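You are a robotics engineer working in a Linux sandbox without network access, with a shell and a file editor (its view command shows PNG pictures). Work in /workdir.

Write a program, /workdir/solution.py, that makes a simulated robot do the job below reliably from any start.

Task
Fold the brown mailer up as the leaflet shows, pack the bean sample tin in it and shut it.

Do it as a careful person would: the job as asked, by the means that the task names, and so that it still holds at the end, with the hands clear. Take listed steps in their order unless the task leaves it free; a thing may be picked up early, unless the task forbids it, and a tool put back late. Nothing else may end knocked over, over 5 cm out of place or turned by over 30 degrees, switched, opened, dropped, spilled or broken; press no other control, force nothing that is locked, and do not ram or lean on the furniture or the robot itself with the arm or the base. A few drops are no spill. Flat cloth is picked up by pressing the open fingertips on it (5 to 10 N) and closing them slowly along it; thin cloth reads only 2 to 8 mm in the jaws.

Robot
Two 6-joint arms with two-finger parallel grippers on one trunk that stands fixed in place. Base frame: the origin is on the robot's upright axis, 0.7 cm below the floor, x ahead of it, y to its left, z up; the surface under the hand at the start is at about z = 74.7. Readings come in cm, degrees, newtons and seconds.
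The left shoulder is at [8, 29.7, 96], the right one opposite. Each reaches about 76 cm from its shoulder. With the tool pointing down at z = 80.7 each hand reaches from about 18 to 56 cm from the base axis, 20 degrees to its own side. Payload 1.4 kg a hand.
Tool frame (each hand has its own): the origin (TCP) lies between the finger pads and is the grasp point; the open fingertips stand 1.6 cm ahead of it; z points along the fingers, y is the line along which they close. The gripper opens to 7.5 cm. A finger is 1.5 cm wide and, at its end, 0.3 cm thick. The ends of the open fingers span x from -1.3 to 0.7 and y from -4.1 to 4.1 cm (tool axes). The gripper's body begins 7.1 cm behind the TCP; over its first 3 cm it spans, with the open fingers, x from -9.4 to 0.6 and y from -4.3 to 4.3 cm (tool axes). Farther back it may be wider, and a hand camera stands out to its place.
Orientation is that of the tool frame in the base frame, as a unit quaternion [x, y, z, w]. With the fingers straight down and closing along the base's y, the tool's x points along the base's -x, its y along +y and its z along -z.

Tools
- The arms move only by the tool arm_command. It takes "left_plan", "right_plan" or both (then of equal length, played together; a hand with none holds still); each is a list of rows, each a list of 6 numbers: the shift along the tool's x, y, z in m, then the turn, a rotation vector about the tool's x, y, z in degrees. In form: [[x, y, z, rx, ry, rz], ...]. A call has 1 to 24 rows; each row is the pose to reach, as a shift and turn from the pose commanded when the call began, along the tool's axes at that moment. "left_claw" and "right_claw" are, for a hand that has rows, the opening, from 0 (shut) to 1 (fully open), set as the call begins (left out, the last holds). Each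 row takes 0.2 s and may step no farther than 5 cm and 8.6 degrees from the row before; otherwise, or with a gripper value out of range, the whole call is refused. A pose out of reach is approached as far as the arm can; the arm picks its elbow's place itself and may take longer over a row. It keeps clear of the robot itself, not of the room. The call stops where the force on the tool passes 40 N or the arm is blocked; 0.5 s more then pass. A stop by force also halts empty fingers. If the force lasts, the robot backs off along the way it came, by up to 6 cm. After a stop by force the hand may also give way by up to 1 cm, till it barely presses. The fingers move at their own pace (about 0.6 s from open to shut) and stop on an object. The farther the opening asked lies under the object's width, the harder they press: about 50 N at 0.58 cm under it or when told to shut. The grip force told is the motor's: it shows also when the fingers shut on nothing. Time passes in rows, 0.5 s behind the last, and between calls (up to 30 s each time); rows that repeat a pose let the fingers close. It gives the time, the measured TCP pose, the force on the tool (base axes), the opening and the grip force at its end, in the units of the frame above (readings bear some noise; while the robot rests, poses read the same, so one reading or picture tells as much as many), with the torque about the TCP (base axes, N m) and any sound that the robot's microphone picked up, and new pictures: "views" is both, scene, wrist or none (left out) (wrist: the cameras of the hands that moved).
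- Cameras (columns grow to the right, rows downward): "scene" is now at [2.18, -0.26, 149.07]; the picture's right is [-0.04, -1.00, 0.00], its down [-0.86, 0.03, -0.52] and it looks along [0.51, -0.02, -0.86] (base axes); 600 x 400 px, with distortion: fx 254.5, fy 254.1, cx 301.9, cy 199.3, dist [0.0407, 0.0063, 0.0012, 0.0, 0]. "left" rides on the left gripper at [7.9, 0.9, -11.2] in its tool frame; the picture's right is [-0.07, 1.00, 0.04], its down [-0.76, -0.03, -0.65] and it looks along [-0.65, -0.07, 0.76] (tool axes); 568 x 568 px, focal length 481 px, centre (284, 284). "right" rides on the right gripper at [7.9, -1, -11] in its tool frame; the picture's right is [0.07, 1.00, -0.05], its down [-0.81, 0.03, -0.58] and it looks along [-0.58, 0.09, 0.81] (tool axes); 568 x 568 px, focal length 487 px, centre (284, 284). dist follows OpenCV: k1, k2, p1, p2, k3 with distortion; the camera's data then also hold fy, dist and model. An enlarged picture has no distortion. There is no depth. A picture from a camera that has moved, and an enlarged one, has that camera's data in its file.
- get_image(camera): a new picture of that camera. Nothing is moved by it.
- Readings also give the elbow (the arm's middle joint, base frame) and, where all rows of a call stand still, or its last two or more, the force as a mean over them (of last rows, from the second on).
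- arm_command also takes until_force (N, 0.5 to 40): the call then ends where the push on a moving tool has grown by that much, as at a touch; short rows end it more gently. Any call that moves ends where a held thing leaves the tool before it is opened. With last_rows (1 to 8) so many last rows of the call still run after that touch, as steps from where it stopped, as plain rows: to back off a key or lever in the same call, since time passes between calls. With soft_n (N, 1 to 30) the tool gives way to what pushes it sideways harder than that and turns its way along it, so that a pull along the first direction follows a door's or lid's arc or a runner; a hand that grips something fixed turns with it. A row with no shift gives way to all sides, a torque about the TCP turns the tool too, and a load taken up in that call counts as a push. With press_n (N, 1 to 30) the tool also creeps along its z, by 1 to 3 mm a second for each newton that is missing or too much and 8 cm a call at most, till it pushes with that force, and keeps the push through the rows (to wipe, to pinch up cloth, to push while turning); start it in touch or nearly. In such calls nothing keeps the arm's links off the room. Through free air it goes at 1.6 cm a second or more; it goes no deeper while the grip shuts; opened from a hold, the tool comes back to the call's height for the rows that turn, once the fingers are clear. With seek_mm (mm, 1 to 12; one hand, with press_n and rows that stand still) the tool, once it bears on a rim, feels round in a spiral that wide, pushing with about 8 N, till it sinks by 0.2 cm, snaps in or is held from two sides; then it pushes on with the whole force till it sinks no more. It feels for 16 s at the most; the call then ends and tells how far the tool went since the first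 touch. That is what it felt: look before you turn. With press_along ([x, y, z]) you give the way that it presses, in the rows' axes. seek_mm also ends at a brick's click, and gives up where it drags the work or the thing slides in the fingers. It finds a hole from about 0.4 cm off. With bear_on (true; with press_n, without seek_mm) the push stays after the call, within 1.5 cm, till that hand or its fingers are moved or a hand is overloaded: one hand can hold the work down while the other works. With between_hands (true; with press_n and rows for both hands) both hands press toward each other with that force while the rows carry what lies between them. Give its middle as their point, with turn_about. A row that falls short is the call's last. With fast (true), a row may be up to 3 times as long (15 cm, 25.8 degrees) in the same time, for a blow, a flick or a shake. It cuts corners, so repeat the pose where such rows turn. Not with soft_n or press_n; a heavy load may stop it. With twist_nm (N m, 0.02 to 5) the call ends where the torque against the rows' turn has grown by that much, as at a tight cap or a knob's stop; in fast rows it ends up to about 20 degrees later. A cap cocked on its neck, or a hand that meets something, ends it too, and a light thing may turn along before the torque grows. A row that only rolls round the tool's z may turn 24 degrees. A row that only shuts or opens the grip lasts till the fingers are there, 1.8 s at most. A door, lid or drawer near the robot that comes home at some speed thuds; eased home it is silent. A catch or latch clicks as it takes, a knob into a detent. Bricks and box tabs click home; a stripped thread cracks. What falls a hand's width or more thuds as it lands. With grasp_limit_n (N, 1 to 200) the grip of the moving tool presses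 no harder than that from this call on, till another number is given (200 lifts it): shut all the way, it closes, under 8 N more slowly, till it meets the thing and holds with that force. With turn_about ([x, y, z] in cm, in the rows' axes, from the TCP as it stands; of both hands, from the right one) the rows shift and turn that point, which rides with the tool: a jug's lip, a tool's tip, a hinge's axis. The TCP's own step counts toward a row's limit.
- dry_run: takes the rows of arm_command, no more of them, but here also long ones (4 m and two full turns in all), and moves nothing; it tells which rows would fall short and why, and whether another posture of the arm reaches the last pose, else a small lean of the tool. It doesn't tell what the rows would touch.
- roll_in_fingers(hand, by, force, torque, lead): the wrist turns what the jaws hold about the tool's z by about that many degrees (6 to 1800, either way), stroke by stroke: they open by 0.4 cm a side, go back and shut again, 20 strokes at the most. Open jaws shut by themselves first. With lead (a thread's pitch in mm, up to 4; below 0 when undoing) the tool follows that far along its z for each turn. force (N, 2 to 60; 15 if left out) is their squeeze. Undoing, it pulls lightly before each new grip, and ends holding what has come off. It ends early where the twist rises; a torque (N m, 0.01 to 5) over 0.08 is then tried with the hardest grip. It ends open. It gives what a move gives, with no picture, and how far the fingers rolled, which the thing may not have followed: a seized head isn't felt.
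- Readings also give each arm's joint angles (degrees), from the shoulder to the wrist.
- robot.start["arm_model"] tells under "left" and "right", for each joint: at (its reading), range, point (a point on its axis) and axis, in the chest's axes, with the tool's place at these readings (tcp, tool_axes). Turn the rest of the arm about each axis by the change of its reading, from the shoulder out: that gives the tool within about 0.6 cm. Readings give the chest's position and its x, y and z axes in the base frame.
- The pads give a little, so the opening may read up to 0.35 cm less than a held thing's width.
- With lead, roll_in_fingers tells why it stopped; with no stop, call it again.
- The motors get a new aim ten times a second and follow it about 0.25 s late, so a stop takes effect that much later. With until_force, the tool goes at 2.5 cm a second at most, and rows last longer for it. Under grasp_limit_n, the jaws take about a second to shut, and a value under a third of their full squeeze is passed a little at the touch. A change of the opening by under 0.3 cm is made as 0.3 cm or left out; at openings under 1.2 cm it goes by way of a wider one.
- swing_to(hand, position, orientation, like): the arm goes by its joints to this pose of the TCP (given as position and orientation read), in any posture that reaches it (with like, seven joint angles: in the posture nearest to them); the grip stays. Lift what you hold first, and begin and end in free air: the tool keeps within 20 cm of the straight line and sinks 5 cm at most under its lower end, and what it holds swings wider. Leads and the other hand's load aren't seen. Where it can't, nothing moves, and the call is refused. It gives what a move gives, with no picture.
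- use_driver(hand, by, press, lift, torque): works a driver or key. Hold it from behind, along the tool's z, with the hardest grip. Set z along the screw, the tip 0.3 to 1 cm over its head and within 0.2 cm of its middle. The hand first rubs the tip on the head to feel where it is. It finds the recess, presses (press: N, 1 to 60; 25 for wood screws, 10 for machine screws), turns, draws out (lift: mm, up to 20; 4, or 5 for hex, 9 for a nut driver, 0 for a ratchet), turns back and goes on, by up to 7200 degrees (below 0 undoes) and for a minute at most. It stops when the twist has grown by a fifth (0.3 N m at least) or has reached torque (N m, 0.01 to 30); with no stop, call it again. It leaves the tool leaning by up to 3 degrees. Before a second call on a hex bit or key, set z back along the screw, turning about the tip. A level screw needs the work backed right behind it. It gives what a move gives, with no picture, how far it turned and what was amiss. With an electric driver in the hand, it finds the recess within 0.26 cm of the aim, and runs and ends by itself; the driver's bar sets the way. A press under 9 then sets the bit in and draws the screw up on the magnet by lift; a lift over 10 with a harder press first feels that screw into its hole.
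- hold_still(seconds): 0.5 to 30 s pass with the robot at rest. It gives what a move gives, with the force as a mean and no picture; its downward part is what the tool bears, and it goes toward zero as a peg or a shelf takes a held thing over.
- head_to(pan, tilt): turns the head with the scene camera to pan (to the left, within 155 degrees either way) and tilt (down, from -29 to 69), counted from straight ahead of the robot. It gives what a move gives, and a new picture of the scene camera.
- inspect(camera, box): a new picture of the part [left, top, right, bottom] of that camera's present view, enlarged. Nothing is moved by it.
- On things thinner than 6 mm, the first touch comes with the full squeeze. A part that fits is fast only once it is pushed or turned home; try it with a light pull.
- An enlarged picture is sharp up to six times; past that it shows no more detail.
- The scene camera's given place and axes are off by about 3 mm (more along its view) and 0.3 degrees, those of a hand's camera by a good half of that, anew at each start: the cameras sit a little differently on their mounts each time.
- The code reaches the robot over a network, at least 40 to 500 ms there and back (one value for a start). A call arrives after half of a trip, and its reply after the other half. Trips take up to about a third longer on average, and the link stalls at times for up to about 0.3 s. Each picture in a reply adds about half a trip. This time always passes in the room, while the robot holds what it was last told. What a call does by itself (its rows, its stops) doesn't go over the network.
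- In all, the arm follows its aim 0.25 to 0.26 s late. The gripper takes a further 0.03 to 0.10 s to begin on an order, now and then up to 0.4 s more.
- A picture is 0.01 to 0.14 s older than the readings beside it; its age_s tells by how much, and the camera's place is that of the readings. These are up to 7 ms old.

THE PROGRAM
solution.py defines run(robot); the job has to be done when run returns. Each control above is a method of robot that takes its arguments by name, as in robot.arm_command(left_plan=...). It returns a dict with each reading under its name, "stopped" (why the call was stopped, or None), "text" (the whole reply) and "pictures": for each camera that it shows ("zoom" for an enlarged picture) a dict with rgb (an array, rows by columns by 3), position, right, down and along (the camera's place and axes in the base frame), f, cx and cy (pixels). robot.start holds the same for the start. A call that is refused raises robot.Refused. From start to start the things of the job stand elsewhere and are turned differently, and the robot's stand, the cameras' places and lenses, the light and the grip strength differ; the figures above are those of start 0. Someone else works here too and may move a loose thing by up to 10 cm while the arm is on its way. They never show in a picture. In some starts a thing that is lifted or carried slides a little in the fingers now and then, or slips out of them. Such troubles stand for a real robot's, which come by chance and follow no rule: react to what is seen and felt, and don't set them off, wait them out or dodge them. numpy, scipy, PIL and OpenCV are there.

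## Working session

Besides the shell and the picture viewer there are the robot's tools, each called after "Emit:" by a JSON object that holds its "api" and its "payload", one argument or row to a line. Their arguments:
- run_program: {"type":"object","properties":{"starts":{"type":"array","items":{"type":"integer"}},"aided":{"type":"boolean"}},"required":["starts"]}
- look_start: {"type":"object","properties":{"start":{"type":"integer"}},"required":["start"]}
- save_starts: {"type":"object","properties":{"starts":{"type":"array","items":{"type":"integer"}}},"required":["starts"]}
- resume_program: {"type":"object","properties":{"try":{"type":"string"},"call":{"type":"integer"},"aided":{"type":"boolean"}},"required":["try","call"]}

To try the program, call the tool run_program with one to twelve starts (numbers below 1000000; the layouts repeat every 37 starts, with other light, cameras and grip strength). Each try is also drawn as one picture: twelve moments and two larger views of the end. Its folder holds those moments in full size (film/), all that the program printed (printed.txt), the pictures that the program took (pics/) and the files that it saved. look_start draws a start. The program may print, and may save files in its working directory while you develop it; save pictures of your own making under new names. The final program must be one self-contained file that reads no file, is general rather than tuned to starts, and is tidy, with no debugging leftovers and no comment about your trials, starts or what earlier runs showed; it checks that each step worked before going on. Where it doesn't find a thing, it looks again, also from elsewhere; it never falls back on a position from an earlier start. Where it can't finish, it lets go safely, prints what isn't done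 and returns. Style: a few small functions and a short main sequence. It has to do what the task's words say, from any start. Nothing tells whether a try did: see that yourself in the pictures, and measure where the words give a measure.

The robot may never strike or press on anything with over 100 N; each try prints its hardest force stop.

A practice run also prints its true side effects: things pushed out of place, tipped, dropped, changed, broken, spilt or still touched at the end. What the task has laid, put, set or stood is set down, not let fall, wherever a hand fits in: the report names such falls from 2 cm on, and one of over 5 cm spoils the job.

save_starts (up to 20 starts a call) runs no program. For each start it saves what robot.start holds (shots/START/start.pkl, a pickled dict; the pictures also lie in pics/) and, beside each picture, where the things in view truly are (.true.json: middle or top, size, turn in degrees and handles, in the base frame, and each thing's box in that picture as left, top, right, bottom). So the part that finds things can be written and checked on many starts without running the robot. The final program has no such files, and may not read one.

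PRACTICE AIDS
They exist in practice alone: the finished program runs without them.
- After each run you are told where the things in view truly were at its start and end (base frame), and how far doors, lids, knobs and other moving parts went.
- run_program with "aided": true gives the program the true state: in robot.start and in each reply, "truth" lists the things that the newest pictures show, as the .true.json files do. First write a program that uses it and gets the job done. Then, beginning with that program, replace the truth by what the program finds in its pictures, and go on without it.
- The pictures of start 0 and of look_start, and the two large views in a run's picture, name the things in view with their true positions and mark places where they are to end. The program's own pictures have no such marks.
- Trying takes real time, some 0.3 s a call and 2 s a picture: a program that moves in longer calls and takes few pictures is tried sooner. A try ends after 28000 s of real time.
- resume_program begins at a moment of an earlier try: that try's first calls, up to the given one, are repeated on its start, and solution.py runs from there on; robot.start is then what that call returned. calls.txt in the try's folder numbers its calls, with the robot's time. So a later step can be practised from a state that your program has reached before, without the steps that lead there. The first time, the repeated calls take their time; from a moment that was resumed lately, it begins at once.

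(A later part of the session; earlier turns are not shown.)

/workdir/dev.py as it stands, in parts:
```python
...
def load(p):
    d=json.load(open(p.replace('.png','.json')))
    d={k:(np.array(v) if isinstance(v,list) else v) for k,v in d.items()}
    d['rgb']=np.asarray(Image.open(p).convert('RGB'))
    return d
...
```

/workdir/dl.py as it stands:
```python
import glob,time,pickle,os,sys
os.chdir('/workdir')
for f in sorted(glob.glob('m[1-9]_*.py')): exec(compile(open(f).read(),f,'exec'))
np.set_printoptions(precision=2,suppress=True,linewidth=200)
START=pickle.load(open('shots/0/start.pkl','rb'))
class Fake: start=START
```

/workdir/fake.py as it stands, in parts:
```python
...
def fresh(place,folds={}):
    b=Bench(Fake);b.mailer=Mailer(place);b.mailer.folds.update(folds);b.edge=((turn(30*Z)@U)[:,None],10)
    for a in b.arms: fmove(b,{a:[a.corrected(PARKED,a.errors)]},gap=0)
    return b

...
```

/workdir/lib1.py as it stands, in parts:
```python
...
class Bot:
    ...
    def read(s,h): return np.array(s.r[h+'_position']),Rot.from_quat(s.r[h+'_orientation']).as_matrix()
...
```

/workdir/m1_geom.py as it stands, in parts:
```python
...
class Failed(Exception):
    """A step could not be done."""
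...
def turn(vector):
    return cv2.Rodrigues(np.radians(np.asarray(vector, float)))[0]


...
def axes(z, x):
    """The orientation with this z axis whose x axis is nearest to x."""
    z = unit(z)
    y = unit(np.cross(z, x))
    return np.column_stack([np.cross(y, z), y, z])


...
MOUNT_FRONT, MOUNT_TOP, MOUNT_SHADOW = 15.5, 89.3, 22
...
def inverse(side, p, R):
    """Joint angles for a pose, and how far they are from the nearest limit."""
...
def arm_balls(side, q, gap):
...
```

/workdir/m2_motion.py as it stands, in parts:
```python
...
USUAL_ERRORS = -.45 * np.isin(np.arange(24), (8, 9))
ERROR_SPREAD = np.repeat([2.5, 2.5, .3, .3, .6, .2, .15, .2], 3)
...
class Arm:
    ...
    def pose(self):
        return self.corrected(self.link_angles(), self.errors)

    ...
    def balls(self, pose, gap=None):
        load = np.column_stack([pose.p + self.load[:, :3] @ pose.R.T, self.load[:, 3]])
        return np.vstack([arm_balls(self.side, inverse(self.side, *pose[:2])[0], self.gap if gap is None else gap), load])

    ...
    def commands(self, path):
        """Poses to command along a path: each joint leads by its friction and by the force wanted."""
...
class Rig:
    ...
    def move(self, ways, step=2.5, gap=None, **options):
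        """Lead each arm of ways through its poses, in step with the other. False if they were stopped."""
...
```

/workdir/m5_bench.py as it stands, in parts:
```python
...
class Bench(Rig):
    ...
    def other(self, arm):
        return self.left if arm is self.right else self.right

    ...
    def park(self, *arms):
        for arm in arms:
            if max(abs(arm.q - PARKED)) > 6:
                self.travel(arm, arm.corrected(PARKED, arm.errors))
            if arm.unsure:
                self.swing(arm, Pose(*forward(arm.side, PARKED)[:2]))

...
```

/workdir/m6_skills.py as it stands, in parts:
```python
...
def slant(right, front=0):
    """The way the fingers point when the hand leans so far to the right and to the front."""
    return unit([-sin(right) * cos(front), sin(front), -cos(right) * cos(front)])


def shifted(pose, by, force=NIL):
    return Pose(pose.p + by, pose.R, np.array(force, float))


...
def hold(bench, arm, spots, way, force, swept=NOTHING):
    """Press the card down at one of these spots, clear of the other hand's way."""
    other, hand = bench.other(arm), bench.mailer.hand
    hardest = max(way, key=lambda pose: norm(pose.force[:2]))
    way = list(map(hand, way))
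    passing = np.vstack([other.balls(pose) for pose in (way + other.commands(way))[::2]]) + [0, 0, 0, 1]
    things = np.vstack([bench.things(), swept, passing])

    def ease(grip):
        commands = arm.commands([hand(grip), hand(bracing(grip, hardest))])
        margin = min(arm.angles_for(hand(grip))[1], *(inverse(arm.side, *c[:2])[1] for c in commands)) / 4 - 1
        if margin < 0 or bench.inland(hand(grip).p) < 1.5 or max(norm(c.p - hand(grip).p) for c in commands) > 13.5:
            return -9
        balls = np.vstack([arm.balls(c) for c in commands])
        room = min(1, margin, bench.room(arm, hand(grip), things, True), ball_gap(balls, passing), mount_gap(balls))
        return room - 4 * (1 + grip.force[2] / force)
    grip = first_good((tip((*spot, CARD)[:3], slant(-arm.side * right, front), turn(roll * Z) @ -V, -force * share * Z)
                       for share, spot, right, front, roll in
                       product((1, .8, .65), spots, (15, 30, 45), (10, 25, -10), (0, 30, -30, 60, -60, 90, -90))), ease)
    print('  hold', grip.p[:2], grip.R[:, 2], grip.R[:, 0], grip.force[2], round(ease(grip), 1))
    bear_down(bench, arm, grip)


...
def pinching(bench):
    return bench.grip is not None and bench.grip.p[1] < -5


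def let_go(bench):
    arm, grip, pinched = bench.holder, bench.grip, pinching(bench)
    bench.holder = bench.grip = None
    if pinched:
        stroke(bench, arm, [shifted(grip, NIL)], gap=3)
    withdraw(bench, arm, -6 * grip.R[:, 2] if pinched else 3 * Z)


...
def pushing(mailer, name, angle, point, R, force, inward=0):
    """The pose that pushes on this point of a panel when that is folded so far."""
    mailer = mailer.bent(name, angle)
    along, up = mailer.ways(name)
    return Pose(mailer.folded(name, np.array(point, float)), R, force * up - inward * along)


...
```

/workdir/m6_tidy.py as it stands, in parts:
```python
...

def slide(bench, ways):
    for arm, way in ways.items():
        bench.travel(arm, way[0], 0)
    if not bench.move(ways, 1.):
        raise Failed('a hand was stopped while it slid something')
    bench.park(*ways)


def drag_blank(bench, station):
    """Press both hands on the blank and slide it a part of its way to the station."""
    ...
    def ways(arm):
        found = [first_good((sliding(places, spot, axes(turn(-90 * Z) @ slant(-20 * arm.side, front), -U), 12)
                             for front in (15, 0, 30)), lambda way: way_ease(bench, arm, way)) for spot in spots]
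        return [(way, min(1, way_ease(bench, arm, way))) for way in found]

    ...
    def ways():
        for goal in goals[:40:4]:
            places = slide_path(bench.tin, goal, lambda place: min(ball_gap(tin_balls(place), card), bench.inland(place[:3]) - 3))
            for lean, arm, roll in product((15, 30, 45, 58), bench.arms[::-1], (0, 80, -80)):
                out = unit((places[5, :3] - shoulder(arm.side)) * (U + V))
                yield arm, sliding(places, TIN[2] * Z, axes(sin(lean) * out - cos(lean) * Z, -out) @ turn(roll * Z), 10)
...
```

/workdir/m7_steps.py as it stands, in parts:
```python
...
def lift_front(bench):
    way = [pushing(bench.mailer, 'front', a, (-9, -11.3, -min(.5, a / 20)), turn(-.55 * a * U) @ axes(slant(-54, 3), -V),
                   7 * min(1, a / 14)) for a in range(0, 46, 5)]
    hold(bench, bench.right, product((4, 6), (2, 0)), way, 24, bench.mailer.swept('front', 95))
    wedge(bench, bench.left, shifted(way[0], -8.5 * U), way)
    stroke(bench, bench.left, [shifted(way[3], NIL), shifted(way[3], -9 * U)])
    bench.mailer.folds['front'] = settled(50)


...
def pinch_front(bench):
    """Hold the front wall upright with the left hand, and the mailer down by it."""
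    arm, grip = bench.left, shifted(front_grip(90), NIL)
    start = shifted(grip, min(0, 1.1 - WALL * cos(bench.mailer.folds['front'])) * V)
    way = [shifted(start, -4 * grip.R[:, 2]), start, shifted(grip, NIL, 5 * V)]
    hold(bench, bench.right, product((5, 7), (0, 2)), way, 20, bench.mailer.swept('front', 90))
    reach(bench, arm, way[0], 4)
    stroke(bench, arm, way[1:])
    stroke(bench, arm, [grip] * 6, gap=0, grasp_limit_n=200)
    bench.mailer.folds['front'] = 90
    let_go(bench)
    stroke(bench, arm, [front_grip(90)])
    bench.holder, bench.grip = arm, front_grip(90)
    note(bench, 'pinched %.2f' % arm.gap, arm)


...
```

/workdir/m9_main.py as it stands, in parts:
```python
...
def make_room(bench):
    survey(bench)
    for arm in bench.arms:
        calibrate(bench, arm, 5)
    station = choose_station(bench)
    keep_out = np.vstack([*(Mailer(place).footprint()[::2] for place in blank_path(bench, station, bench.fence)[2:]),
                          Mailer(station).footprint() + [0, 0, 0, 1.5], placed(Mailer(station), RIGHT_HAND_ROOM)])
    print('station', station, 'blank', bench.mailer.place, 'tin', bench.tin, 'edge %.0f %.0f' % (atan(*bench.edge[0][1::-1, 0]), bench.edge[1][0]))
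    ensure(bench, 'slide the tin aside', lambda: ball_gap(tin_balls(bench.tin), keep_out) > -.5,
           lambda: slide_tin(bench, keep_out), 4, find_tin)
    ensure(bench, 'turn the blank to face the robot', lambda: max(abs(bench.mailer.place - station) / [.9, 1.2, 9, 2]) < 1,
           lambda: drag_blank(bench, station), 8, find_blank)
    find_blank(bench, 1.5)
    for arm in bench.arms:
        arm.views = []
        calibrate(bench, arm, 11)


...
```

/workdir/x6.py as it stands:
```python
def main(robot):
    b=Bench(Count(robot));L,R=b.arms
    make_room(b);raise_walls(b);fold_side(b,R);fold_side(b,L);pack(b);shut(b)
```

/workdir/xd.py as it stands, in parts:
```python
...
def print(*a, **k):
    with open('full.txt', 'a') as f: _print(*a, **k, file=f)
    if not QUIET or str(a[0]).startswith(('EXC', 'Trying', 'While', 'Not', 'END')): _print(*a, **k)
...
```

Emit:
{"api": "run_program", "payload": {
  "starts": [13],
  "aided": true
}}

```text
start 13: the program ran to its end; ended at 102 s after 265 calls; force stops 0; side effects: none; picture: runs/067_start13/film.png
truly, at the start (base frame, cm): brown mailer middle [37.8, 7.5, 74.4], turned -59.0 degrees; bean sample tin middle [61.8, -21.2, 75.9], turned -91.0 degrees; brown mailer inside top [38.2, 7.7, 74.5], turned -59.0 degrees; brown mailer left outer wall middle [30.6, 19.5, 74.4], turned to 0.0 degrees (shut 90.0, open 0.0); brown mailer left front ear middle [22.6, 14.1, 74.4], turned to -0.0 degrees (shut 90.0, open 0.0); brown mailer left wall top middle [28.8, 22.5, 74.4], turned to 0.0 degrees (shut 90.0, open 0.0); brown mailer front wall middle [29.4, 2.5, 74.4], turned to 0.0 degrees (shut 90.0, open 0.0); brown mailer left inner wall middle [27.0, 25.4, 74.4], turned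 to 0.0 degrees (shut 90.0, open 0.0); brown mailer left back ear middle [39.1, 24.0, 74.4], turned to 0.0 degrees (shut 90.0, open 0.0); brown mailer back wall middle [46.2, 12.6, 74.4], turned to -0.0 degrees (shut 90.0, open 0.0); brown mailer right outer wall middle [45.1, -4.5, 74.4], turned to 0.0 degrees (shut 90.0, open 0.0); brown mailer left lid wing middle [48.4, 28.0, 74.4], turned to 0.0 degrees (shut 90.0, open 0.0); brown mailer right front ear middle [36.5, -9.0, 74.4], turned to -0.0 degrees (shut 90.0, open 0.0); brown mailer lid middle [54.5, 17.5, 74.4], turned to -0.0 degrees (shut 90.0, open 0.0); brown mailer right back ear middle [53.1, 1.0, 74.4], turned to 0.0 degrees (shut 90.0, open 0.0); brown mailer right wall top middle [46.9, -7.5, 74.4], turned to 0.0 degrees (shut 90.0, open 0.0)
truly, at the end (base frame, cm): brown mailer middle [37.8, 7.5, 74.4], turned -59.0 degrees; bean sample tin middle [61.8, -21.2, 75.9], turned -91.0 degrees; brown mailer inside top [38.2, 7.7, 74.5], turned -59.0 degrees; brown mailer left inner wall middle [27.0, 25.4, 74.4], turned to 0.0 degrees (shut 90.0, open 0.0); brown mailer left wall top middle [28.8, 22.5, 74.4], turned to 0.0 degrees (shut 90.0, open 0.0)
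truly, parts that move: brown mailer left outer wall turns from 90 (shut) to 0 (open) degrees: 0 at the start, 0 to 0 on the way, 0 at the end; brown mailer left front ear turns from 90 (shut) to 0 (open) degrees: -0 at the start, -0 to -0 on the way, -0 at the end; brown mailer left wall top turns from 90 (shut) to 0 (open) degrees: 0 at the start, 0 to 0 on the way, 0 at the end; brown mailer front wall turns from 90 (shut) to 0 (open) degrees: 0 at the start, 0 to 0 on the way, 0 at the end; brown mailer left inner wall turns from 90 (shut) to 0 (open) degrees: 0 at the start, 0 to 0 on the way, 0 at the end; brown mailer left back ear turns from 90 (shut) to 0 (open) degrees: 0 at the start, 0 to 0 on the way, 0 at the end; brown mailer back wall turns from 90 (shut) to 0 (open) degrees: -0 at the start, -0 to -0 on the way, -0 at the end; brown mailer right outer wall turns from 90 (shut) to 0 (open) degrees: 0 at the start, 0 to 0 on the way, 0 at the end
{'stopped': 'None', 'text': "right hand would fall short: row 22, 23, 24 (row 22: the arm would meet the robot's body; short by 0.5 cm and 0.0 degrees; no clear posture reaches the last pose from here; it does with the tool turned by [10.0, 1.0, 11.0] degrees about the base axes)", 'right hand would fall short': "row 22, 23, 24 (row 22: the arm would meet the robot's body; short by 0.5 cm and 0.0 degrees; no clear posture reaches the last pose from here; it does with the tool turned by [10.0, 1.0, 11.0] degrees about the base axes)", 'truth': "[{'name': 'brown mailer', 'centre': [37.8, 7.5, 74.4], 'size': [21.6, 13.3, 0.3], 'yaw': -59.0, 'tilt': 0, 'foot_top_z': [74.2, 74.5]}, {'name': 'bean sample tin', 'centre': [61.8, -21.2, 75.9], 'size': [12.5, 5.5, 3.4], 'yaw': -91.0, 'tilt': 0, 'foot_top_z': [74.2, 77.6]},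 {'name': 'brown mailer inside', 'top': [38.2, 7.7, 74.5], 'size': [17.2, 10.6], 'yaw': -59.0}, {'name': 'brown mailer left inner wall', 'centre': [27.0, 25.4, 74.4], 'handles': [[25.8, 27.4, 74.4]], 'moves': 'turns', 'axis': [0.86, 0.52, 0.0], 'pivot': [28.6, 22.8, 74.4], 'now': 0.0, 'shut_open': [90.0, 0.0]}, {'name': 'brown mailer left wall top', 'centre': [28.8, 22.5, 74.4], 'moves': 'turns', 'axis': [0.86, 0.52, 0.0],", 'pictures': '{}'}
{'stopped': 'None', 'text': 'every row is in reach', 'every row is in reach': '', 'truth': "[{'name': 'brown mailer', 'centre': [37.8, 7.5, 74.4], 'size': [21.6, 13.3, 0.3], 'yaw': -59.0, 'tilt': 0, 'foot_top_z': [74.2, 74.5]}, {'name': 'bean sample tin', 'centre': [61.8, -21.2, 75.9], 'size': [12.5, 5.5, 3.4], 'yaw': -91.0, 'tilt': 0, 'foot_top_z': [74.2, 77.6]}, {'name': 'brown mailer inside', 'top': [38.2, 7.7, 74.5], 'size': [17.2, 10.6], 'yaw': -59.0}, {'name': 'brown mailer left inner wall', 'centre': [27.0, 25.4, 74.4], 'handles': [[25.8, 27.4, 74.4]], 'moves': 'turns', 'axis': [0.86, 0.52, 0.0], 'pivot': [28.6, 22.8, 74.4], 'now': 0.0, 'shut_open': [90.0, 0.0]}, {'name': 'brown mailer left wall top', 'centre': [28.8, 22.5, 74.4], 'moves': 'turns', 'axis': [0.86, 0.52, 0.0],", 'pictures': '{}'}
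END 91s
```

```bash
cd /workdir && cat > /tmp/q.py <<'E'
exec(open('/workdir/dl.py').read())
D=pickle.load(open('runs/067_start13/dry.pkl','rb'))
rows=[]
for side,P,text,gap in D:
    m=re.search(r"\(row (\d+): the arm would meet the robot's body",text)
    if m: k=int(m[1])-3
    elif 'every' in text: k=21
    else: print(text[:150]);continue
    if k<0: print('early',k); continue
    B=arm_balls(side,inverse(side,*P[k][:2])[0],gap);x,y,z,r=B.T
    g=np.hypot(np.maximum(x-MOUNT_FRONT,0),np.maximum(z-MOUNT_TOP,0))-r;j=g.argmin()
    rows.append((bool(m),j,*(B[j,:3]*[1,side,1]),g[j],k))
rows=np.array(rows,float)
for j in np.unique(rows[:,1]):
    h=rows[(rows[:,1]==j)&(rows[:,0]>0)];n=rows[(rows[:,1]==j)&(rows[:,0]==0)]
    print(int(j),'hits',len(h),np.sort(h[:,5]).round(1)[-12:],'none',len(n))
h=rows[(rows[:,1]==40)];h=h[np.argsort(h[:,4])]
print([(round(r[4],1),round(r[3]),round(r[5],1) if r[0] else None) for r in h.tolist()])
E
python3 /tmp/q.py
```

```text
right hand would fall short: row 1, 15, 16, 17, 18, 19, 20, 21, 22, 23, 24 (row 1: joint 4 at its end (1 is at the shoulder); short by 6.3 cm and 8.0 
left hand would fall short: row 1 (row 1: joint 4 at its end (1 is at the shoulder); short by 1.0 cm and 2.0 degrees; another posture of the arm reach
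right hand would fall short: row 1, 18, 19, 20, 21, 22, 23, 24 (row 1: joint 4 at its end (1 is at the shoulder); short by 1.8 cm and 5.0 degrees; no 
right hand would fall short: row 1, 16, 17, 18, 19, 20, 21, 22, 23, 24 (row 1: joint 4 at its end (1 is at the shoulder); short by 2.9 cm and 7.0 degr
left hand would fall short: row 1, 2 (row 1: joint 4 at its end (1 is at the shoulder); short by 6.9 cm and 15.0 degrees; another posture of the arm r
left hand would fall short: row 1 (row 1: joint 4 at its end (1 is at the shoulder); short by 0.6 cm and 1.0 degrees; another posture of the arm reach
right hand would fall short: row 1, 2, 19, 20, 21, 22, 23, 24 (row 1: joint 4 at its end (1 is at the shoulder); short by 5.0 cm and 13.0 degrees; no 
left hand would fall short: row 1, 16, 17, 18, 19, 20, 21, 22, 23, 24 (row 1: joint 4 at its end (1 is at the shoulder); short by 0.6 cm and 2.0 degre
right hand would fall short: row 1, 21, 22, 23, 24 (row 1: joint 4 at its end (1 is at the shoulder); short by 1.9 cm and 8.0 degrees; no clear postur
left hand would fall short: row 1, 2, 18, 19, 20, 21, 22, 23, 24 (row 1: joint 4 at its end (1 is at the shoulder); short by 11.4 cm and 27.0 degrees;
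right hand would fall short: row 1, 23, 24 (row 1: joint 4 at its end (1 is at the shoulder); short by 1.0 cm and 2.0 degrees; no clear posture reache
left hand would fall short: row 1, 19, 20, 21, 22, 23, 24 (row 1: joint 4 at its end (1 is at the shoulder); short by 1.3 cm and 5.0 degrees; no clear
left hand would fall short: row 1, 16, 17, 18, 19, 20, 21, 22, 23, 24 (row 1: joint 4 at its end (1 is at the shoulder); short by 3.1 cm and 10.0 degr
right hand would fall short: row 1, 20, 21, 22, 23, 24 (row 1: joint 4 at its end (1 is at the shoulder); short by 14.0 cm and 26.0 degrees; no clear 
right hand would fall short: row 1, 22, 23, 24 (row 1: joint 4 at its end (1 is at the shoulder); short by 1.2 cm and 1.0 degrees; no clear posture re
left hand would fall short: row 1 (row 1: the arm can't take that pose from this posture; short by 2.9 cm and 4.0 degrees; another posture of the arm 
left hand would fall short: row 1, 2 (row 1: joint 4 at its end (1 is at the shoulder); short by 16.3 cm and 19.0 degrees; another posture of the arm 
left hand would fall short: row 1 (row 1: joint 4 at its end (1 is at the shoulder); short by 4.6 cm and 3.0 degrees; another posture of the arm reach
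left hand would fall short: row 1, 16, 17, 18, 19, 20, 21, 22, 23, 24 (row 1: joint 4 at its end (1 is at the shoulder); short by 0.9 cm and 2.0 degre
left hand would fall short: row 1 (row 1: joint 4 at its end (1 is at the shoulder); short by 1.8 cm and 2.0 degrees; another posture of the arm reach
left hand would fall short: row 1, 17, 18, 19, 20, 21, 22, 23, 24 (row 1: joint 4 at its end (1 is at the shoulder); short by 33.2 cm and 55.0 degrees
left hand would fall short: row 1, 20, 23, 24 (row 1: joint 4 at its end (1 is at the shoulder); short by 2.2 cm and 7.0 degrees; no clear posture rea
right hand would fall short: row 1 (row 1: joint 4 at its end (1 is at the shoulder); short by 2.2 cm and 2.0 degrees; another posture of the arm reac
left hand would fall short: row 1, 16, 17, 18, 19, 20, 21, 22, 23, 24 (row 1: joint 4 at its end (1 is at the shoulder); short by 0.8 cm and 3.0 degre
left hand would fall short: row 1 (row 1: joint 4 at its end (1 is at the shoulder); short by 4.8 cm and 8.0 degrees; another posture of the arm reach
right hand would fall short: row 1, 2, 17, 18, 19, 20, 21, 22, 23, 24 (row 1: joint 4 at its end (1 is at the shoulder); short by 16.3 cm and 41.0 deg
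right hand would fall short: row 1, 19, 20, 21, 22, 23, 24 (row 1: joint 4 at its end (1 is at the shoulder); short by 0.8 cm and 1.0 degrees; no clea
left hand would fall short: row 1 (row 1: joint 4 at its end (1 is at the shoulder); short by 7.8 cm and 3.0 degrees; another posture of the arm reach
left hand would fall short: row 1, 16, 17, 18, 19, 20, 21, 22, 23, 24 (row 1: joint 4 at its end (1 is at the shoulder); short by 4.3 cm and 12.0 degr
left hand would fall short: row 1, 2, 15, 16, 17, 18, 19, 20, 21, 22, 23, 24 (row 1: joint 4 at its end (1 is at the shoulder); short by 19.9 cm and 2
left hand would fall short: row 1, 2 (row 1: joint 4 at its end (1 is at the shoulder); short by 16.0 cm and 23.0 degrees; another posture of the arm 
left hand would fall short: row 1, 18, 19, 20, 21, 22, 23, 24 (row 1: joint 4 at its end (1 is at the shoulder); short by 1.2 cm and 2.0 degrees; no c
left hand would fall short: row 1, 17, 18, 19, 20, 21, 22, 23, 24 (row 1: joint 4 at its end (1 is at the shoulder); short by 1.5 cm and 4.0 degrees; 
right hand would fall short: row 1 (row 1: joint 4 at its end (1 is at the shoulder); short by 1.9 cm and 4.0 degrees; another posture of the arm reac
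6 hits 2 [-1.  -0.6] none 0
8 hits 0 [] none 1
9 hits 11 [-1.5 -1.3 -1.  -1.  -0.3  0.4  0.4  0.4  0.4  0.4  0.4] none 2
11 hits 0 [] none 1
12 hits 7 [-1.5 -0.7 -0.6  0.   0.4  0.4  0.7] none 2
14 hits 1 [0.7] none 0
16 hits 1 [3.9] none 0
19 hits 2 [-1.  3.] none 1
22 hits 9 [-1.3 -1.1  0.   0.   0.   0.4  0.4  0.4  0.4] none 2
24 hits 1 [-1.5] none 0
25 hits 8 [-1.3 -0.7 -0.7  0.   0.1  0.4  0.4  0.4] none 0
32 hits 1 [0.] none 0
36 hits 1 [0.3] none 1
37 hits 0 [] none 1
40 hits 84 [0.7 0.7 0.7 0.7 0.7 0.8 0.8 0.8 0.8 1.1 2.  4. ] none 73
46 hits 2 [-0.9 -0.6] none 12
[(76.8, 0, -2.4), (76.8, 36, None), (77.0, 36, None), (77.3, 6, -2.0), (77.7, 16, -1.7), (78.0, 14, -0.7), (78.8, -2, 0.4), (78.8, 12, 0.4), (78.9, 2, 0.4), (79.4, 4, -0.3), (79.4, 1, 0.4), (79.9, 24, -0.7), (80.0, 18, 0.4), (80.6, 5, None), (81.1, 4, 0.0), (81.2, 13, 0.0), (81.4, 16, 0.1), (81.5, 14, 0.1), (81.8, 11, 0.0), (81.9, 1, 0.4), (82.0, 40, -0.3), (82.1, 30, 0.0), (82.2, 31, 0.4), (82.3, 10, 0.4), (82.3, 9, 0.4), (82.3, -9, 0.8), (82.5, 20, 0.0), (82.6, 28, 0.0), (82.7, 14, 0.1), (83.1, 18, 0.4), (83.1, 17, 0.4), (83.3, 2, 0.7), (83.3, 16, 0.1), (83.4, 11, 1.1), (83.4, 41, -0.3), (83.4, 33, 0.7), (83.6, 36, 0.4), (83.7, 32, 0.4), (83.9, 7, 0.4), (84.0, 22, 0.7), (84.0, 22, 0.4), (84.1, 24, 0.1), (84.1, 6, 0.4), (84.1, 40, -0.3), (84.2, 2, 0.8), (84.2, 26, 0.4), (84.3, 35, 0.4), (84.7, 17, -0.0), (84.7, 22, 0.2), (84.9, -2, 0.8), (84.9, 0, 0.4), (85.0, 16, 0.4), (85.0, 11, -0.3), (85.1, 28, -0.3), (85.2, 3, -0.3), (85.3, 8, 0.4), (85.3, -2, 0.4), (85.3, 13, -0.6), (85.4, 12, 0.4), (85.5, 23, -0.6), (85.7, 21, 0.0), (85.8, 30, -0.7), (86.2, 15, -0.7), (86.2, 2, 0.7), (86.3, 5, -1.0), (86.3, 9, -1.7), (86.4, 15, 0.8), (86.4, 27, 0.1), (86.5, 12, 0.0), (86.5, -1, -1.0), (86.5, 12, None), (86.7, 19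, -1.4), (87.0, 2, None), (87.0, 26, -1.7), (87.1, 13, None), (87.1, 1, 0.1), (87.4, 17, None), (87.5, 16, None), (87.5, 12, -2.4), (87.5, 8, -0.3), (87.6, 28, -2.0), (87.6, 23, None), (87.8, 17, None), (87.8, 24, None), (88.0, 18, None), (88.0, -1, None), (88.0, 4, None), (88.1, 26, None), (88.3, 14, None), (88.3, 6, -2.4), (88.4, 15, None), (88.4, 28, None), (88.5, 12, None), (88.5, 8, None), (88.6, 16, -1.0), (88.7, 1, -2.0), (88.7, 26, None), (88.7, 38, -1.4), (88.8, 3, None), (88.8, 0, None), (88.8, 7, None), (88.9, 24, None), (88.9, 30, None), (88.9, 9, None), (89.0, 28, None), (89.1, 11, None), (89.2, 33, None), (89.2, -4, None), (89.3, 9, None), (89.3, 6, None), (89.3, 4, None), (89.4, 23, None), (89.5, 30, None), (89.6, 16, None), (89.6, 10, None), (89.6, 6, None), (89.7, 14, None), (89.7, 8, None), (89.8, -12, None), (89.8, 27, None), (89.9, 23, -1.7), (90.0, 29, None), (90.0, 6, None), (90.1, 14, None), (90.1, 33, None), (90.4, 3, None), (90.4, 22, None), (90.5, -2, None), (90.5, 0, None), (90.5, 9, -1.3), (90.7, 27, None), (90.8, -3, None), (90.8, 26, None), (90.9, 16, None), (91.0, 24, -0.7), (91.0, 4, None), (91.0, 4, None), (91.1, 0, None), (91.2, 22, None), (91.6, 36, -0.1), (91.6, 30, None), (91.7, 23, None), (91.7, 25, None), (91.8, -5, None), (91.9, 12, None), (92.5, 21, 0.7), (92.8, 4, None), (92.8, 26, None), (93.2, 8, None), (93.4, -3, None), (93.4, 20, None), (93.5, 37, None), (93.7, 37, None), (93.8, 27, 2.0), (94.0, 24, None), (94.2, 0, None), (95.8, 28, 4.0)]
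```

```bash
cd /workdir && cat t2.py; cat > /tmp/q.py <<'E'
exec(open('/workdir/dl.py').read())
for f in ['066_start13/c237','066_start2/c126','066_start5/c143']:
    n,st=pickle.load(open('runs/'+f+'.ck','rb'))
    for a in st['arms']: print(f,a['errors'].round(1),a['friction'],a['sag'])
    print(st['mailer']['place'])
for s in (13,2,5):
  print([pickle.load(open(f,'rb'))[1]['mailer']['place'][[0,1,3]].round(1).tolist() for f in sorted(glob.glob('runs/066_start%d/c*.ck'%s),key=lambda f:int(f.split('/c')[1][:-3]))])
E
python3 /tmp/q.py
```

```text
exec(open('/workdir/fake.py').read())
LAY=pickle.load(open('lay2.pkl','rb'));L1=pickle.load(open('lay.pkl','rb'))
for s in (1,3,6,9,12,16,17,18): LAY[s]=(*L1[s][:3],NOTHING)
BOX={n:90 for n in PANELS if n.split()[-1] in ('front','back','ear','outer','top','inner')}
_s=slide
def slide(b,ways):
    _s(b,ways)
    if len(ways)==1: b.tin=np.r_[list(ways.values())[0][-1].p[:2],b.tin[2:]]
for s in (map(int,sys.argv[1:]) if len(sys.argv)>1 else LAY):
    pl,tin,e,fe=LAY[s];t=time.time()
    b=fresh(pl);b.tin=tin;b.edge=e;b.fence=fe;st=choose_station(b);m=Mailer(st)
    print(s,st,'lid %.1f hand %.1f brink %.1f'%(ball_gap(m.footprint(),fe),ball_gap(placed(m,LEFT_HAND_ROOM),fe),b.inland(m.world(np.array([24,-1.5,0])))),'%.0fs'%(time.time()-t))
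    keep_out = np.vstack([*(Mailer(place).footprint()[::2] for place in blank_path(b, st, b.fence)[2:]),Mailer(st).footprint() + [0, 0, 0, 1.5], placed(Mailer(st), RIGHT_HAND_ROOM)])
    try:
        if ball_gap(tin_balls(b.tin),keep_out)<-.5: slide_tin(b,keep_out)
        for k in range(5):
            if norm(b.mailer.place-st)<.5:break
            P=blank_path(b,st,b.things());drag_blank(b,st);b.mailer=Mailer(P[abs(P[:,3]-P[0,3])<42][-1])
        b.mailer.folds.update(BOX);g=tin_grip(b)[0]
        if g<1: slide_tin(b,b.mailer.footprint()+[0,0,0,2]);print('  grip %.1f -> %.1f'%(g,tin_grip(b)[0]),'%.0fs'%(time.time()-t))
    except Failed as x: print(x)
066_start13/c237 [-0.3 -0.3  0.9  3.8  0.4  1.7 -0.2 -0.2 -0.6 -0.4 -0.2  0.   1.7 -0.5 -0.6  0.2 -0.2  0.1  0.2  0.  -0.  -0.  -0.1 -0. ] [0.47 1.66 1.06 1.49 0.9  1.  ] [ 0.07  0.03  0.39 -0.04  0.11  0.27]
066_start13/c237 [ 0.5 -0.9  1.1  1.3  1.8 -1.4 -0.1  0.  -0.5 -0.5 -0.1  0.   0.9  0.2 -0.8 -0.1 -0.3 -0.1  0.3  0.1 -0.2 -0.1 -0.  -0. ] [0.43 1.7  1.13 1.41 1.2  0.9 ] [ 0.01  0.31  0.05  0.21 -0.    0.02]
[ 39.87   0.98  74.1  -88.05]
066_start2/c126 [ 0.7 -1.   1.3  0.4  2.   1.3 -0.   0.  -0.4 -0.4  0.3  0.1  0.6 -0.   0.  -0.1 -0.3  0.  -0.1  0.   0.   0.1 -0.  -0. ] [0.46 1.38 0.94 1.12 1.02 0.89] [ 0.06  0.06  0.26 -0.09  0.06  0.27]
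066_start2/c126 [-0.1  0.2  0.9  1.1  1.5  3.4 -0.2 -0.3 -0.4 -0.3  0.1  0.1  0.4  0.2  0.1 -0.2 -0.3 -0.  -0.2  0.1  0.1  0.1 -0.1  0. ] [0.37 1.4  0.77 1.18 1.13 0.94] [ 0.01 -0.11  0.04  0.33 -0.06 -0.02]
[ 40.67  14.95  74.51 -87.3 ]
066_start5/c143 [-0.5 -0.7  1.  -0.6 -2.   0.4  0.1  0.2 -0.5 -0.4  0.2 -0.1 -0.1  0.7 -0.3  0.1 -0.1  0.  -0.1 -0.1 -0.  -0.   0.   0. ] [0.45 1.74 1.27 1.4  1.13 0.86] [-0.05  0.21  0.23  0.17  0.   -0.07]
066_start5/c143 [ 0.3  0.3  0.3  0.8  2.3  0.4 -0.1  0.2 -0.4 -0.6  0.3  0.1  0.2  0.8  0.1 -0.1 -0.2 -0.  -0.   0.  -0.   0.2 -0.1 -0. ] [0.44 1.41 0.85 1.03 1.1  0.64] [-0.    0.16 -0.06  0.23  0.17 -0.03]
[ 40.83  -1.14  73.59 -85.15]
[[37.9, 7.2, -58.9], [37.9, 7.2, -58.9], [39.7, 1.9, -81.9], [39.6, 1.2, -86.4], [39.7, 1.2, -87.2], [39.8, 1.1, -87.8], [39.8, 1.1, -88.0], [39.9, 1.0, -88.2], [39.9, 1.0, -88.1], [39.9, 1.0, -88.1], [39.9, 1.0, -88.1]]
[[27.6, 22.9, -75.1], [27.6, 22.9, -75.1], [38.0, 15.7, -82.2], [39.9, 14.9, -85.0], [40.0, 14.9, -85.6], [40.4, 14.9, -86.4], [40.4, 14.9, -86.6], [40.6, 14.9, -87.0], [40.7, 14.9, -87.3]]
[[30.3, 8.3, -46.1], [30.3, 8.3, -46.1], [39.4, 0.2, -75.2], [40.3, -1.0, -82.7], [40.5, -1.0, -83.7], [40.6, -1.0, -84.0], [40.7, -1.2, -85.0], [40.8, -1.2, -85.0], [40.8, -1.1, -85.1]]
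```

```bash
cd /workdir && mkdir -p old/c7 && cp m*.py xd.py old/c7/ && python3 - <<'E'
import re
def sub(f,a,b):
    s=open(f).read();assert s.count(a)==1,(f,a,s.count(a));open(f,'w').write(s.replace(a,b))
sub('m6_tidy.py','''    if not bench.move(ways, 1.):
        raise Failed('a hand was stopped while it slid something')
    bench.park(*ways)
''','''    go({arm: way[1:3] for arm, way in ways.items()})
    ends = {arm: shifted(way[-4], arm.pose().p - way[2].p, way[-4].force) for arm, way in ways.items()}
    go({arm: way[3:-3] for arm, way in ways.items()})
    for _ in range(6):
        misses = {arm: np.clip(end.p - arm.pose().p, -1, 1) * (U + V) for arm, end in ends.items()}
        if max(map(norm, misses.values())) < .25:
            break
        go({arm: [arm.goal._replace(force=arm.goal.force + 1.3 * miss)] for arm, miss in misses.items()})
    go({arm: [shifted(pose, (arm.pose().p - pose.p) * (U + V), pose.force) for pose in way[-3:]] for arm, way in ways.items()})
    bench.park(*ways)
''')
sub('m6_tidy.py','''def slide(bench, ways):
''','''def slide(bench, ways):
    """Go along sliding ways, and at their ends pull harder till the fingers have got there."""
    def go(parts):
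        if not bench.move(parts, 1.):
            raise Failed('a hand was stopped while it slid something')
''')
sub('m7_steps.py',"""    way = [pushing(bench.mailer, 'front', a, (-9, -11.3, -min(.5, a / 20)), turn(-.55 * a * U) @ axes(slant(-54, 3), -V),
                   7 * min(1, a / 14)) for a in range(0, 46, 5)]""","""    R = turn(-10 * Z) @ axes(slant(-54, 3), -V)
    way = [pushing(bench.mailer, 'front', a, (-9, -11.3, -min(.5, a / 20)), turn(-.55 * a * U) @ R, 7 * min(1, a / 14))
           for a in range(0, 46, 5)]""")
sub('m9_main.py',"/ [.9, 1.2, 9, 2]) < 1,\n           lambda: drag_blank(bench, station), 8, find_blank)","/ [.8, 1.2, 9, 2]) < 1,\n           lambda: drag_blank(bench, station), 6, find_blank, needed=False)")
E
cat > sub.py <<'E'
def sub(f,a,b):
    s=open('/workdir/'+f).read();assert s.count(a)==1,(f,a,s.count(a));open('/workdir/'+f,'w').write(s.replace(a,b))
E
cat > t3.py <<'E'
# commanded-pose check of the whole sequence with random arm errors
exec(open('/workdir/fake.py').read())
import io,contextlib
rng=np.random.default_rng(int(sys.argv[1]))
for it in range(int(sys.argv[2])):
    pl=(rng.uniform(39.3,42.7),rng.choice([-5,0,8,15]),rng.uniform(73.2,75),rng.uniform(-94,-86))
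    b=fresh(pl);L,R=b.arms
    for a in b.arms: a.errors=USUAL_ERRORS+ERROR_SPREAD*rng.normal(size=24)*np.r_[.25,.3,.35,.7,.7,.7,np.ones(18)]
    print('==',np.array(pl))
    for f,*a in [(lift_ear,),(lift_front,),(raise_front,),(lift_wing,),(lift_lid,),(swing_lid,),(raise_back,),(fold_ear,R,'back'),(pinch_front,),(fold_ear,R,'front'),(nudge_back,),(lift_inner,R),(raise_side,R),(roll_side,R),(let_go,),(seat_side,R),
      (fold_ear,L,'back'),(fold_ear,L,'front'),(flatten_wing,),(lift_inner,L),(raise_side,L),(roll_side,L),(seat_side,L),(fold_wing,R),(fold_wing,L),(lower_lid,),(tuck_in,),(press_lid,)]:
        o=io.StringIO()
        with contextlib.redirect_stdout(o):
            try:
                f(b,*a)
                if b.holder and not pinching(b): let_go(b)
                b.park(*[x for x in b.arms if x is not b.holder])
            except Failed as e: print('! FAILED',e)
        w=[m for m in re.findall(r'ARMS \S+|LIMIT \w+ \S+ m\S+|MOUNT \S+|FAILED.*',o.getvalue()) if m[0]=='F' or float(m.split()[-1].lstrip('m'))<1]
        if w: print(f.__name__,a[0].name if a else '',w)
E
(python3 t3.py 1 5 > /tmp/o1 2>&1 &  python3 t3.py 2 5 > /tmp/o2 2>&1; wait); cat /tmp/o1 /tmp/o2
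```

```text
== [ 41.   15.   73.5 -86.4]
== [ 42.   15.   73.5 -93.3]
== [ 42.1   0.   74.2 -92.4]
pinch_front  ['ARMS 0.4', 'ARMS 0.7', 'ARMS 0.7']
fold_ear left ['ARMS 0.7']
== [ 40.1   0.   74.7 -90.9]
pinch_front  ['ARMS -0.7']
== [ 39.6  15.   74.2 -87.8]
raise_front  ['MOUNT 0.6']
== [ 40.2  -5.   74.7 -93.3]
== [ 42.4   0.   74.7 -90.9]
pinch_front  ['ARMS 0.7']
== [ 42.6   0.   73.6 -89.5]
pinch_front  ['ARMS 0.4', 'ARMS 0.6', 'ARMS 0.7']
== [ 41.7  -5.   74.8 -92.1]
lift_wing  ['LIMIT left 8/9 m0', 'LIMIT left 0/2 m0']
== [ 42.6  -5.   74.4 -88.1]
```

```bash
cd /workdir && python3 - <<'E'
from sub import sub
sub('m7_steps.py',"hold(bench, bench.right, product((5, 7), (0, 2)), way, 20,","hold(bench, bench.right, product((7, 5, 15), (0, -2)), way, 20,")
sub('m6_skills.py',"passing = np.vstack([other.balls(pose) for pose in (way + other.commands(way))[::2]]) + [0, 0, 0, 1]","passing = np.vstack([other.balls(pose, 2) for pose in (way + other.commands(way))[::-1 - len(way) // 6]]) + [0, 0, 0, 1]")
E
./mk x6.py
```

```text
(no output)
```

Emit:
{"api": "run_program", "payload": {
  "starts": [2,5,13,1],
  "aided": true
}}

```text
start 2: the program ran to its end; ended at 539 s after 215 calls; force stops 0; side effects: none; picture: runs/068_start2/film.png
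truly, at the start (base frame, cm): brown mailer middle [27.5, 22.9, 74.2], turned -75.0 degrees; bean sample tin middle [63.4, 22.1, 75.8], turned 79.0 degrees; brown mailer inside top [27.9, 23.0, 74.4], turned -75.0 degrees; brown mailer right inner wall middle [33.0, 2.7, 74.2], turned to 0.0 degrees (shut 90.0, open 0.0); brown mailer right wall top middle [32.1, 6.0, 74.2], turned to 0.0 degrees (shut 90.0, open 0.0); brown mailer right front ear middle [21.7, 7.4, 74.2], turned to -0.0 degrees (shut 90.0, open 0.0); brown mailer right outer wall middle [31.2, 9.4, 74.2], turned to 0.0 degrees (shut 90.0, open 0.0); brown mailer left outer wall middle [23.9, 36.4, 74.2], turned to 0.0 degrees (shut 90.0, open 0.0); brown mailer left back ear middle [33.3, 38.5, 74.2], turned to 0.0 degrees (shut 90.0, open 0.0); brown mailer left wall top middle [22.9, 39.8, 74.2], turned to 0.0 degrees (shut 90.0, open 0.0); brown mailer left inner wall middle [22.0, 43.1, 74.2], turned to 0.0 degrees (shut 90.0, open 0.0); brown mailer right back ear middle [40.4, 12.4, 74.2], turned to 0.0 degrees (shut 90.0, open 0.0); brown mailer front wall middle [18.1, 20.3, 74.2], turned to 0.0 degrees (shut 90.0, open 0.0); brown mailer left lid wing middle [43.3, 39.7, 74.2], turned to 0.0 degrees (shut 90.0, open 0.0); brown mailer back wall middle [37.0, 25.5, 74.2], turned to -0.0 degrees (shut 90.0, open 0.0); brown mailer lid middle [46.3, 28.0, 74.2], turned to -0.0 degrees (shut 90.0, open 0.0)
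truly, at the end (base frame, cm): brown mailer middle [41.6, 12.1, 74.2], turned -81.0 degrees; bean sample tin middle [67.5, -8.6, 75.8], turned 81.0 degrees; brown mailer inside top [41.9, 12.1, 74.4], turned -81.0 degrees; leaflet middle [43.8, 64.9, 87.4], turned -28.0 degrees; brown mailer left inner wall middle [38.2, 32.7, 74.3], turned to -0.0 degrees (shut 90.0, open 0.0); brown mailer left front ear middle [29.9, 23.3, 75.9], turned to 34.4 degrees (shut 90.0, open 0.0)
truly, parts that move: brown mailer right inner wall turns from 90 (shut) to 0 (open) degrees: 0 at the start, 0 to 0 on the way, -0 at the end; brown mailer right wall top turns from 90 (shut) to 0 (open) degrees: 0 at the start, 0 to 0.3 on the way, 0.3 at the end; brown mailer right front ear turns from 90 (shut) to 0 (open) degrees: -0 at the start, -0 to 0.1 on the way, 0.1 at the end; brown mailer right outer wall turns from 90 (shut) to 0 (open) degrees: 0 at the start, 0 to 0 on the way, 0 at the end; brown mailer left outer wall turns from 90 (shut) to 0 (open) degrees: 0 at the start, 0 to 0 on the way, 0 at the end; brown mailer left back ear turns from 90 (shut) to 0 (open) degrees: 0 at the start, 0 to 0.1 on the way, 0 at the end; brown mailer left wall top turns from 90 (shut) to 0 (open) degrees: 0 at the start, 0 to 0 on the way, -0 at the end; brown mailer left inner wall turns from 90 (shut) to 0 (open) degrees: 0 at the start, 0 to 0 on the way, -0 at the end
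Trying to fold the front: the left hand was stopped on its way
Trying to fold the front: the left hand was stopped on its way
EXC Failed('could not fold the front') [('main', 1745), ('raise_walls', 1594), ('fold', 1568), ('ensure', 1564)]
END 418s

start 5: the program ran to its end; ended at 675 s after 266 calls; force stops 2, the hardest at 42 N; side effects: none; picture: runs/068_start5/film.png
truly, at the start (base frame, cm): brown mailer middle [30.5, 7.9, 73.7], turned -46.0 degrees; bean sample tin middle [61.6, -13.5, 75.2], turned -175.0 degrees; brown mailer inside top [30.7, 8.2, 73.8], turned -46.0 degrees; brown mailer left back ear middle [28.1, 24.4, 73.7], turned to 0.0 degrees (shut 90.0, open 0.0); brown mailer left outer wall middle [20.8, 18.0, 73.7], turned to 0.0 degrees (shut 90.0, open 0.0); brown mailer back wall middle [37.5, 14.7, 73.7], turned to -0.0 degrees (shut 90.0, open 0.0); brown mailer left wall top middle [18.4, 20.6, 73.7], turned to 0.0 degrees (shut 90.0, open 0.0); brown mailer left inner wall middle [16.0, 23.0, 73.7], turned to 0.0 degrees (shut 90.0, open 0.0); brown mailer left lid wing middle [36.3, 30.2, 73.7], turned to 0.0 degrees (shut 90.0, open 0.0); brown mailer lid middle [44.5, 21.4, 73.7], turned to -0.0 degrees (shut 90.0, open 0.0); brown mailer front wall middle [23.4, 1.2, 73.7], turned to 0.0 degrees (shut 90.0, open 0.0); brown mailer right back ear middle [46.8, 4.9, 73.7], turned to 0.0 degrees (shut 90.0, open 0.0); brown mailer right outer wall middle [40.1, -2.2, 73.7], turned to 0.0 degrees (shut 90.0, open 0.0); brown mailer tuck flap middle [51.2, 27.8, 73.7], turned to -0.0 degrees (shut 90.0, open 0.0); brown mailer right lid wing middle [53.0, 12.8, 73.7], turned to 0.0 degrees (shut 90.0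, open 0.0); brown mailer right wall top middle [42.5, -4.7, 73.7], turned to 0.0 degrees (shut 90.0, open 0.0)
truly, at the end (base frame, cm): brown mailer middle [42.2, -5.4, 73.7], turned -78.0 degrees; bean sample tin middle [59.2, -27.1, 75.2], turned -176.0 degrees; brown mailer inside top [42.6, -5.3, 73.8], turned -78.0 degrees
truly, parts that move: brown mailer left back ear turns from 90 (shut) to 0 (open) degrees: 0 at the start, 0 to 0.1 on the way, 0.1 at the end; brown mailer left outer wall turns from 90 (shut) to 0 (open) degrees: 0 at the start, 0 to 0 on the way, 0 at the end; brown mailer back wall turns from 90 (shut) to 0 (open) degrees: -0 at the start, -0 to -0 on the way, 0 at the end; brown mailer left wall top turns from 90 (shut) to 0 (open) degrees: 0 at the start, 0 to 0 on the way, -0 at the end; brown mailer left inner wall turns from 90 (shut) to 0 (open) degrees: 0 at the start, 0 to 0 on the way, -0 at the end; brown mailer left lid wing turns from 90 (shut) to 0 (open) degrees: 0 at the start, 0 to 0.1 on the way, 0.1 at the end; brown mailer lid turns from 90 (shut) to 0 (open) degrees: -0 at the start, -0 to -0 on the way, -0 at the end; brown mailer front wall turns from 90 (shut) to 0 (open) degrees: 0 at the start, 0 to 0.8 on the way, 0.5 at the end
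Trying to fold the front: the left hand was stopped
Trying to fold the front: the left hand was stopped
Trying to fold the front: the left hand was stopped on its way
EXC Failed('could not fold the front') [('main', 1745), ('raise_walls', 1594), ('fold', 1568), ('ensure', 1564)]
END 528s

start 13: the program ran to its end; ended at 667 s after 251 calls; force stops 0; side effects: none; picture: runs/068_start13/film.png
truly, at the start (base frame, cm): brown mailer middle [37.8, 7.5, 74.4], turned -59.0 degrees; bean sample tin middle [61.8, -21.2, 75.9], turned -91.0 degrees; brown mailer inside top [38.2, 7.7, 74.5], turned -59.0 degrees; brown mailer left outer wall middle [30.6, 19.5, 74.4], turned to 0.0 degrees (shut 90.0, open 0.0); brown mailer left front ear middle [22.6, 14.1, 74.4], turned to -0.0 degrees (shut 90.0, open 0.0); brown mailer left wall top middle [28.8, 22.5, 74.4], turned to 0.0 degrees (shut 90.0, open 0.0); brown mailer front wall middle [29.4, 2.5, 74.4], turned to 0.0 degrees (shut 90.0, open 0.0); brown mailer left inner wall middle [27.0, 25.4, 74.4], turned to 0.0 degrees (shut 90.0, open 0.0); brown mailer left back ear middle [39.1, 24.0, 74.4], turned to 0.0 degrees (shut 90.0, open 0.0); brown mailer back wall middle [46.2, 12.6, 74.4], turned to -0.0 degrees (shut 90.0, open 0.0); brown mailer right outer wall middle [45.1, -4.5, 74.4], turned to 0.0 degrees (shut 90.0, open 0.0); brown mailer left lid wing middle [48.4, 28.0, 74.4], turned to 0.0 degrees (shut 90.0, open 0.0); brown mailer right front ear middle [36.5, -9.0, 74.4], turned to -0.0 degrees (shut 90.0, open 0.0); brown mailer lid middle [54.5, 17.5, 74.4], turned to -0.0 degrees (shut 90.0, open 0.0); brown mailer right back ear middle [53.1, 1.0, 74.4], turned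 to 0.0 degrees (shut 90.0, open 0.0); brown mailer right wall top middle [46.9, -7.5, 74.4], turned to 0.0 degrees (shut 90.0, open 0.0)
truly, at the end (base frame, cm): brown mailer middle [41.4, -1.6, 74.4], turned -79.0 degrees; bean sample tin middle [50.0, -32.0, 75.9], turned -91.0 degrees; brown mailer inside top [41.8, -1.6, 74.5], turned -79.0 degrees
truly, parts that move: brown mailer left outer wall turns from 90 (shut) to 0 (open) degrees: 0 at the start, 0 to 0.1 on the way, 0.1 at the end; brown mailer left front ear turns from 90 (shut) to 0 (open) degrees: -0 at the start, -0 to 76.3 on the way, 38 at the end; brown mailer left wall top turns from 90 (shut) to 0 (open) degrees: 0 at the start, 0 to 0 on the way, -0 at the end; brown mailer front wall turns from 90 (shut) to 0 (open) degrees: 0 at the start, 0 to 0.8 on the way, 0.1 at the end; brown mailer left inner wall turns from 90 (shut) to 0 (open) degrees: 0 at the start, 0 to 0 on the way, -0 at the end; brown mailer left back ear turns from 90 (shut) to 0 (open) degrees: 0 at the start, 0 to 0.1 on the way, 0.1 at the end; brown mailer back wall turns from 90 (shut) to 0 (open) degrees: -0 at the start, -0 to -0 on the way, 0 at the end; brown mailer right outer wall turns from 90 (shut) to 0 (open) degrees: 0 at the start, 0 to 0 on the way, 0 at the end
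Trying to fold the front: the left hand was stopped on its way
Trying to fold the front: the left hand was stopped on its way
EXC Failed('could not fold the front') [('main', 1745), ('raise_walls', 1594), ('fold', 1568), ('ensure', 1564)]
END 514s

start 1: the program ran to its end; ended at 989 s after 353 calls; force stops 0; side effects: roast box on the floor; picture: runs/068_start1/film.png
truly, at the start (base frame, cm): brown mailer middle [41.1, 19.9, 73.4], turned -22.0 degrees; bean sample tin middle [69.8, 0.4, 75.0], turned -65.0 degrees; brown mailer inside top [41.3, 20.3, 73.6], turned -22.0 degrees; brown mailer left outer wall middle [28.2, 25.2, 73.4], turned to 0.0 degrees (shut 90.0, open 0.0); brown mailer left wall top middle [25.0, 26.5, 73.4], turned to 0.0 degrees (shut 90.0, open 0.0); brown mailer left front ear middle [25.0, 16.1, 73.4], turned to -0.0 degrees (shut 90.0, open 0.0); brown mailer left back ear middle [32.3, 34.0, 73.4], turned to 0.0 degrees (shut 90.0, open 0.0); brown mailer left inner wall middle [21.8, 27.8, 73.4], turned to 0.0 degrees (shut 90.0, open 0.0); brown mailer front wall middle [37.4, 10.8, 73.4], turned to 0.0 degrees (shut 90.0, open 0.0); brown mailer back wall middle [44.9, 29.0, 73.4], turned to -0.0 degrees (shut 90.0, open 0.0); brown mailer left lid wing middle [37.4, 42.6, 73.4], turned to 0.0 degrees (shut 90.0, open 0.0); brown mailer right front ear middle [49.9, 5.8, 73.4], turned to -0.0 degrees (shut 90.0, open 0.0); brown mailer lid middle [48.5, 37.9, 73.4], turned to -0.0 degrees (shut 90.0, open 0.0); brown mailer right outer wall middle [54.1, 14.6, 73.4], turned to 0.0 degrees (shut 90.0, open 0.0); brown mailer right back ear middle [57.3, 23.7, 73.4], turned to 0.0 degrees (shut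 90.0, open 0.0); brown mailer right wall top middle [57.3, 13.2, 73.4], turned to 0.0 degrees (shut 90.0, open 0.0)
truly, at the end (base frame, cm): brown mailer middle [31.7, 6.3, 5.1], turned -36.0 degrees; bean sample tin middle [67.9, -19.2, 75.0], turned -66.0 degrees
truly, parts that move: brown mailer left outer wall turns from 90 (shut) to 0 (open) degrees: 0 at the start, -3.8 to 0.5 on the way, 0.5 at the end; brown mailer left wall top turns from 90 (shut) to 0 (open) degrees: 0 at the start, 0 to 2 on the way, 0.9 at the end; brown mailer left front ear turns from 90 (shut) to 0 (open) degrees: -0 at the start, -0 to 72.4 on the way, 34.9 at the end; brown mailer left back ear turns from 90 (shut) to 0 (open) degrees: 0 at the start, -0.6 to 45.5 on the way, 20.5 at the end; brown mailer left inner wall turns from 90 (shut) to 0 (open) degrees: 0 at the start, 0 to 1.3 on the way, 0.6 at the end; brown mailer front wall turns from 90 (shut) to 0 (open) degrees: 0 at the start, 0 to 93.4 on the way, 42.4 at the end; brown mailer back wall turns from 90 (shut) to 0 (open) degrees: -0 at the start, -0 to 96 on the way, 53.1 at the end; brown mailer left lid wing turns from 90 (shut) to 0 (open) degrees: 0 at the start, 0 to 102.1 on the way, 56.1 at the end
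EXC Failed('could not fold the back') [('main', 1745), ('raise_walls', 1599), ('fold', 1568), ('ensure', 1564)]
END 835s
```

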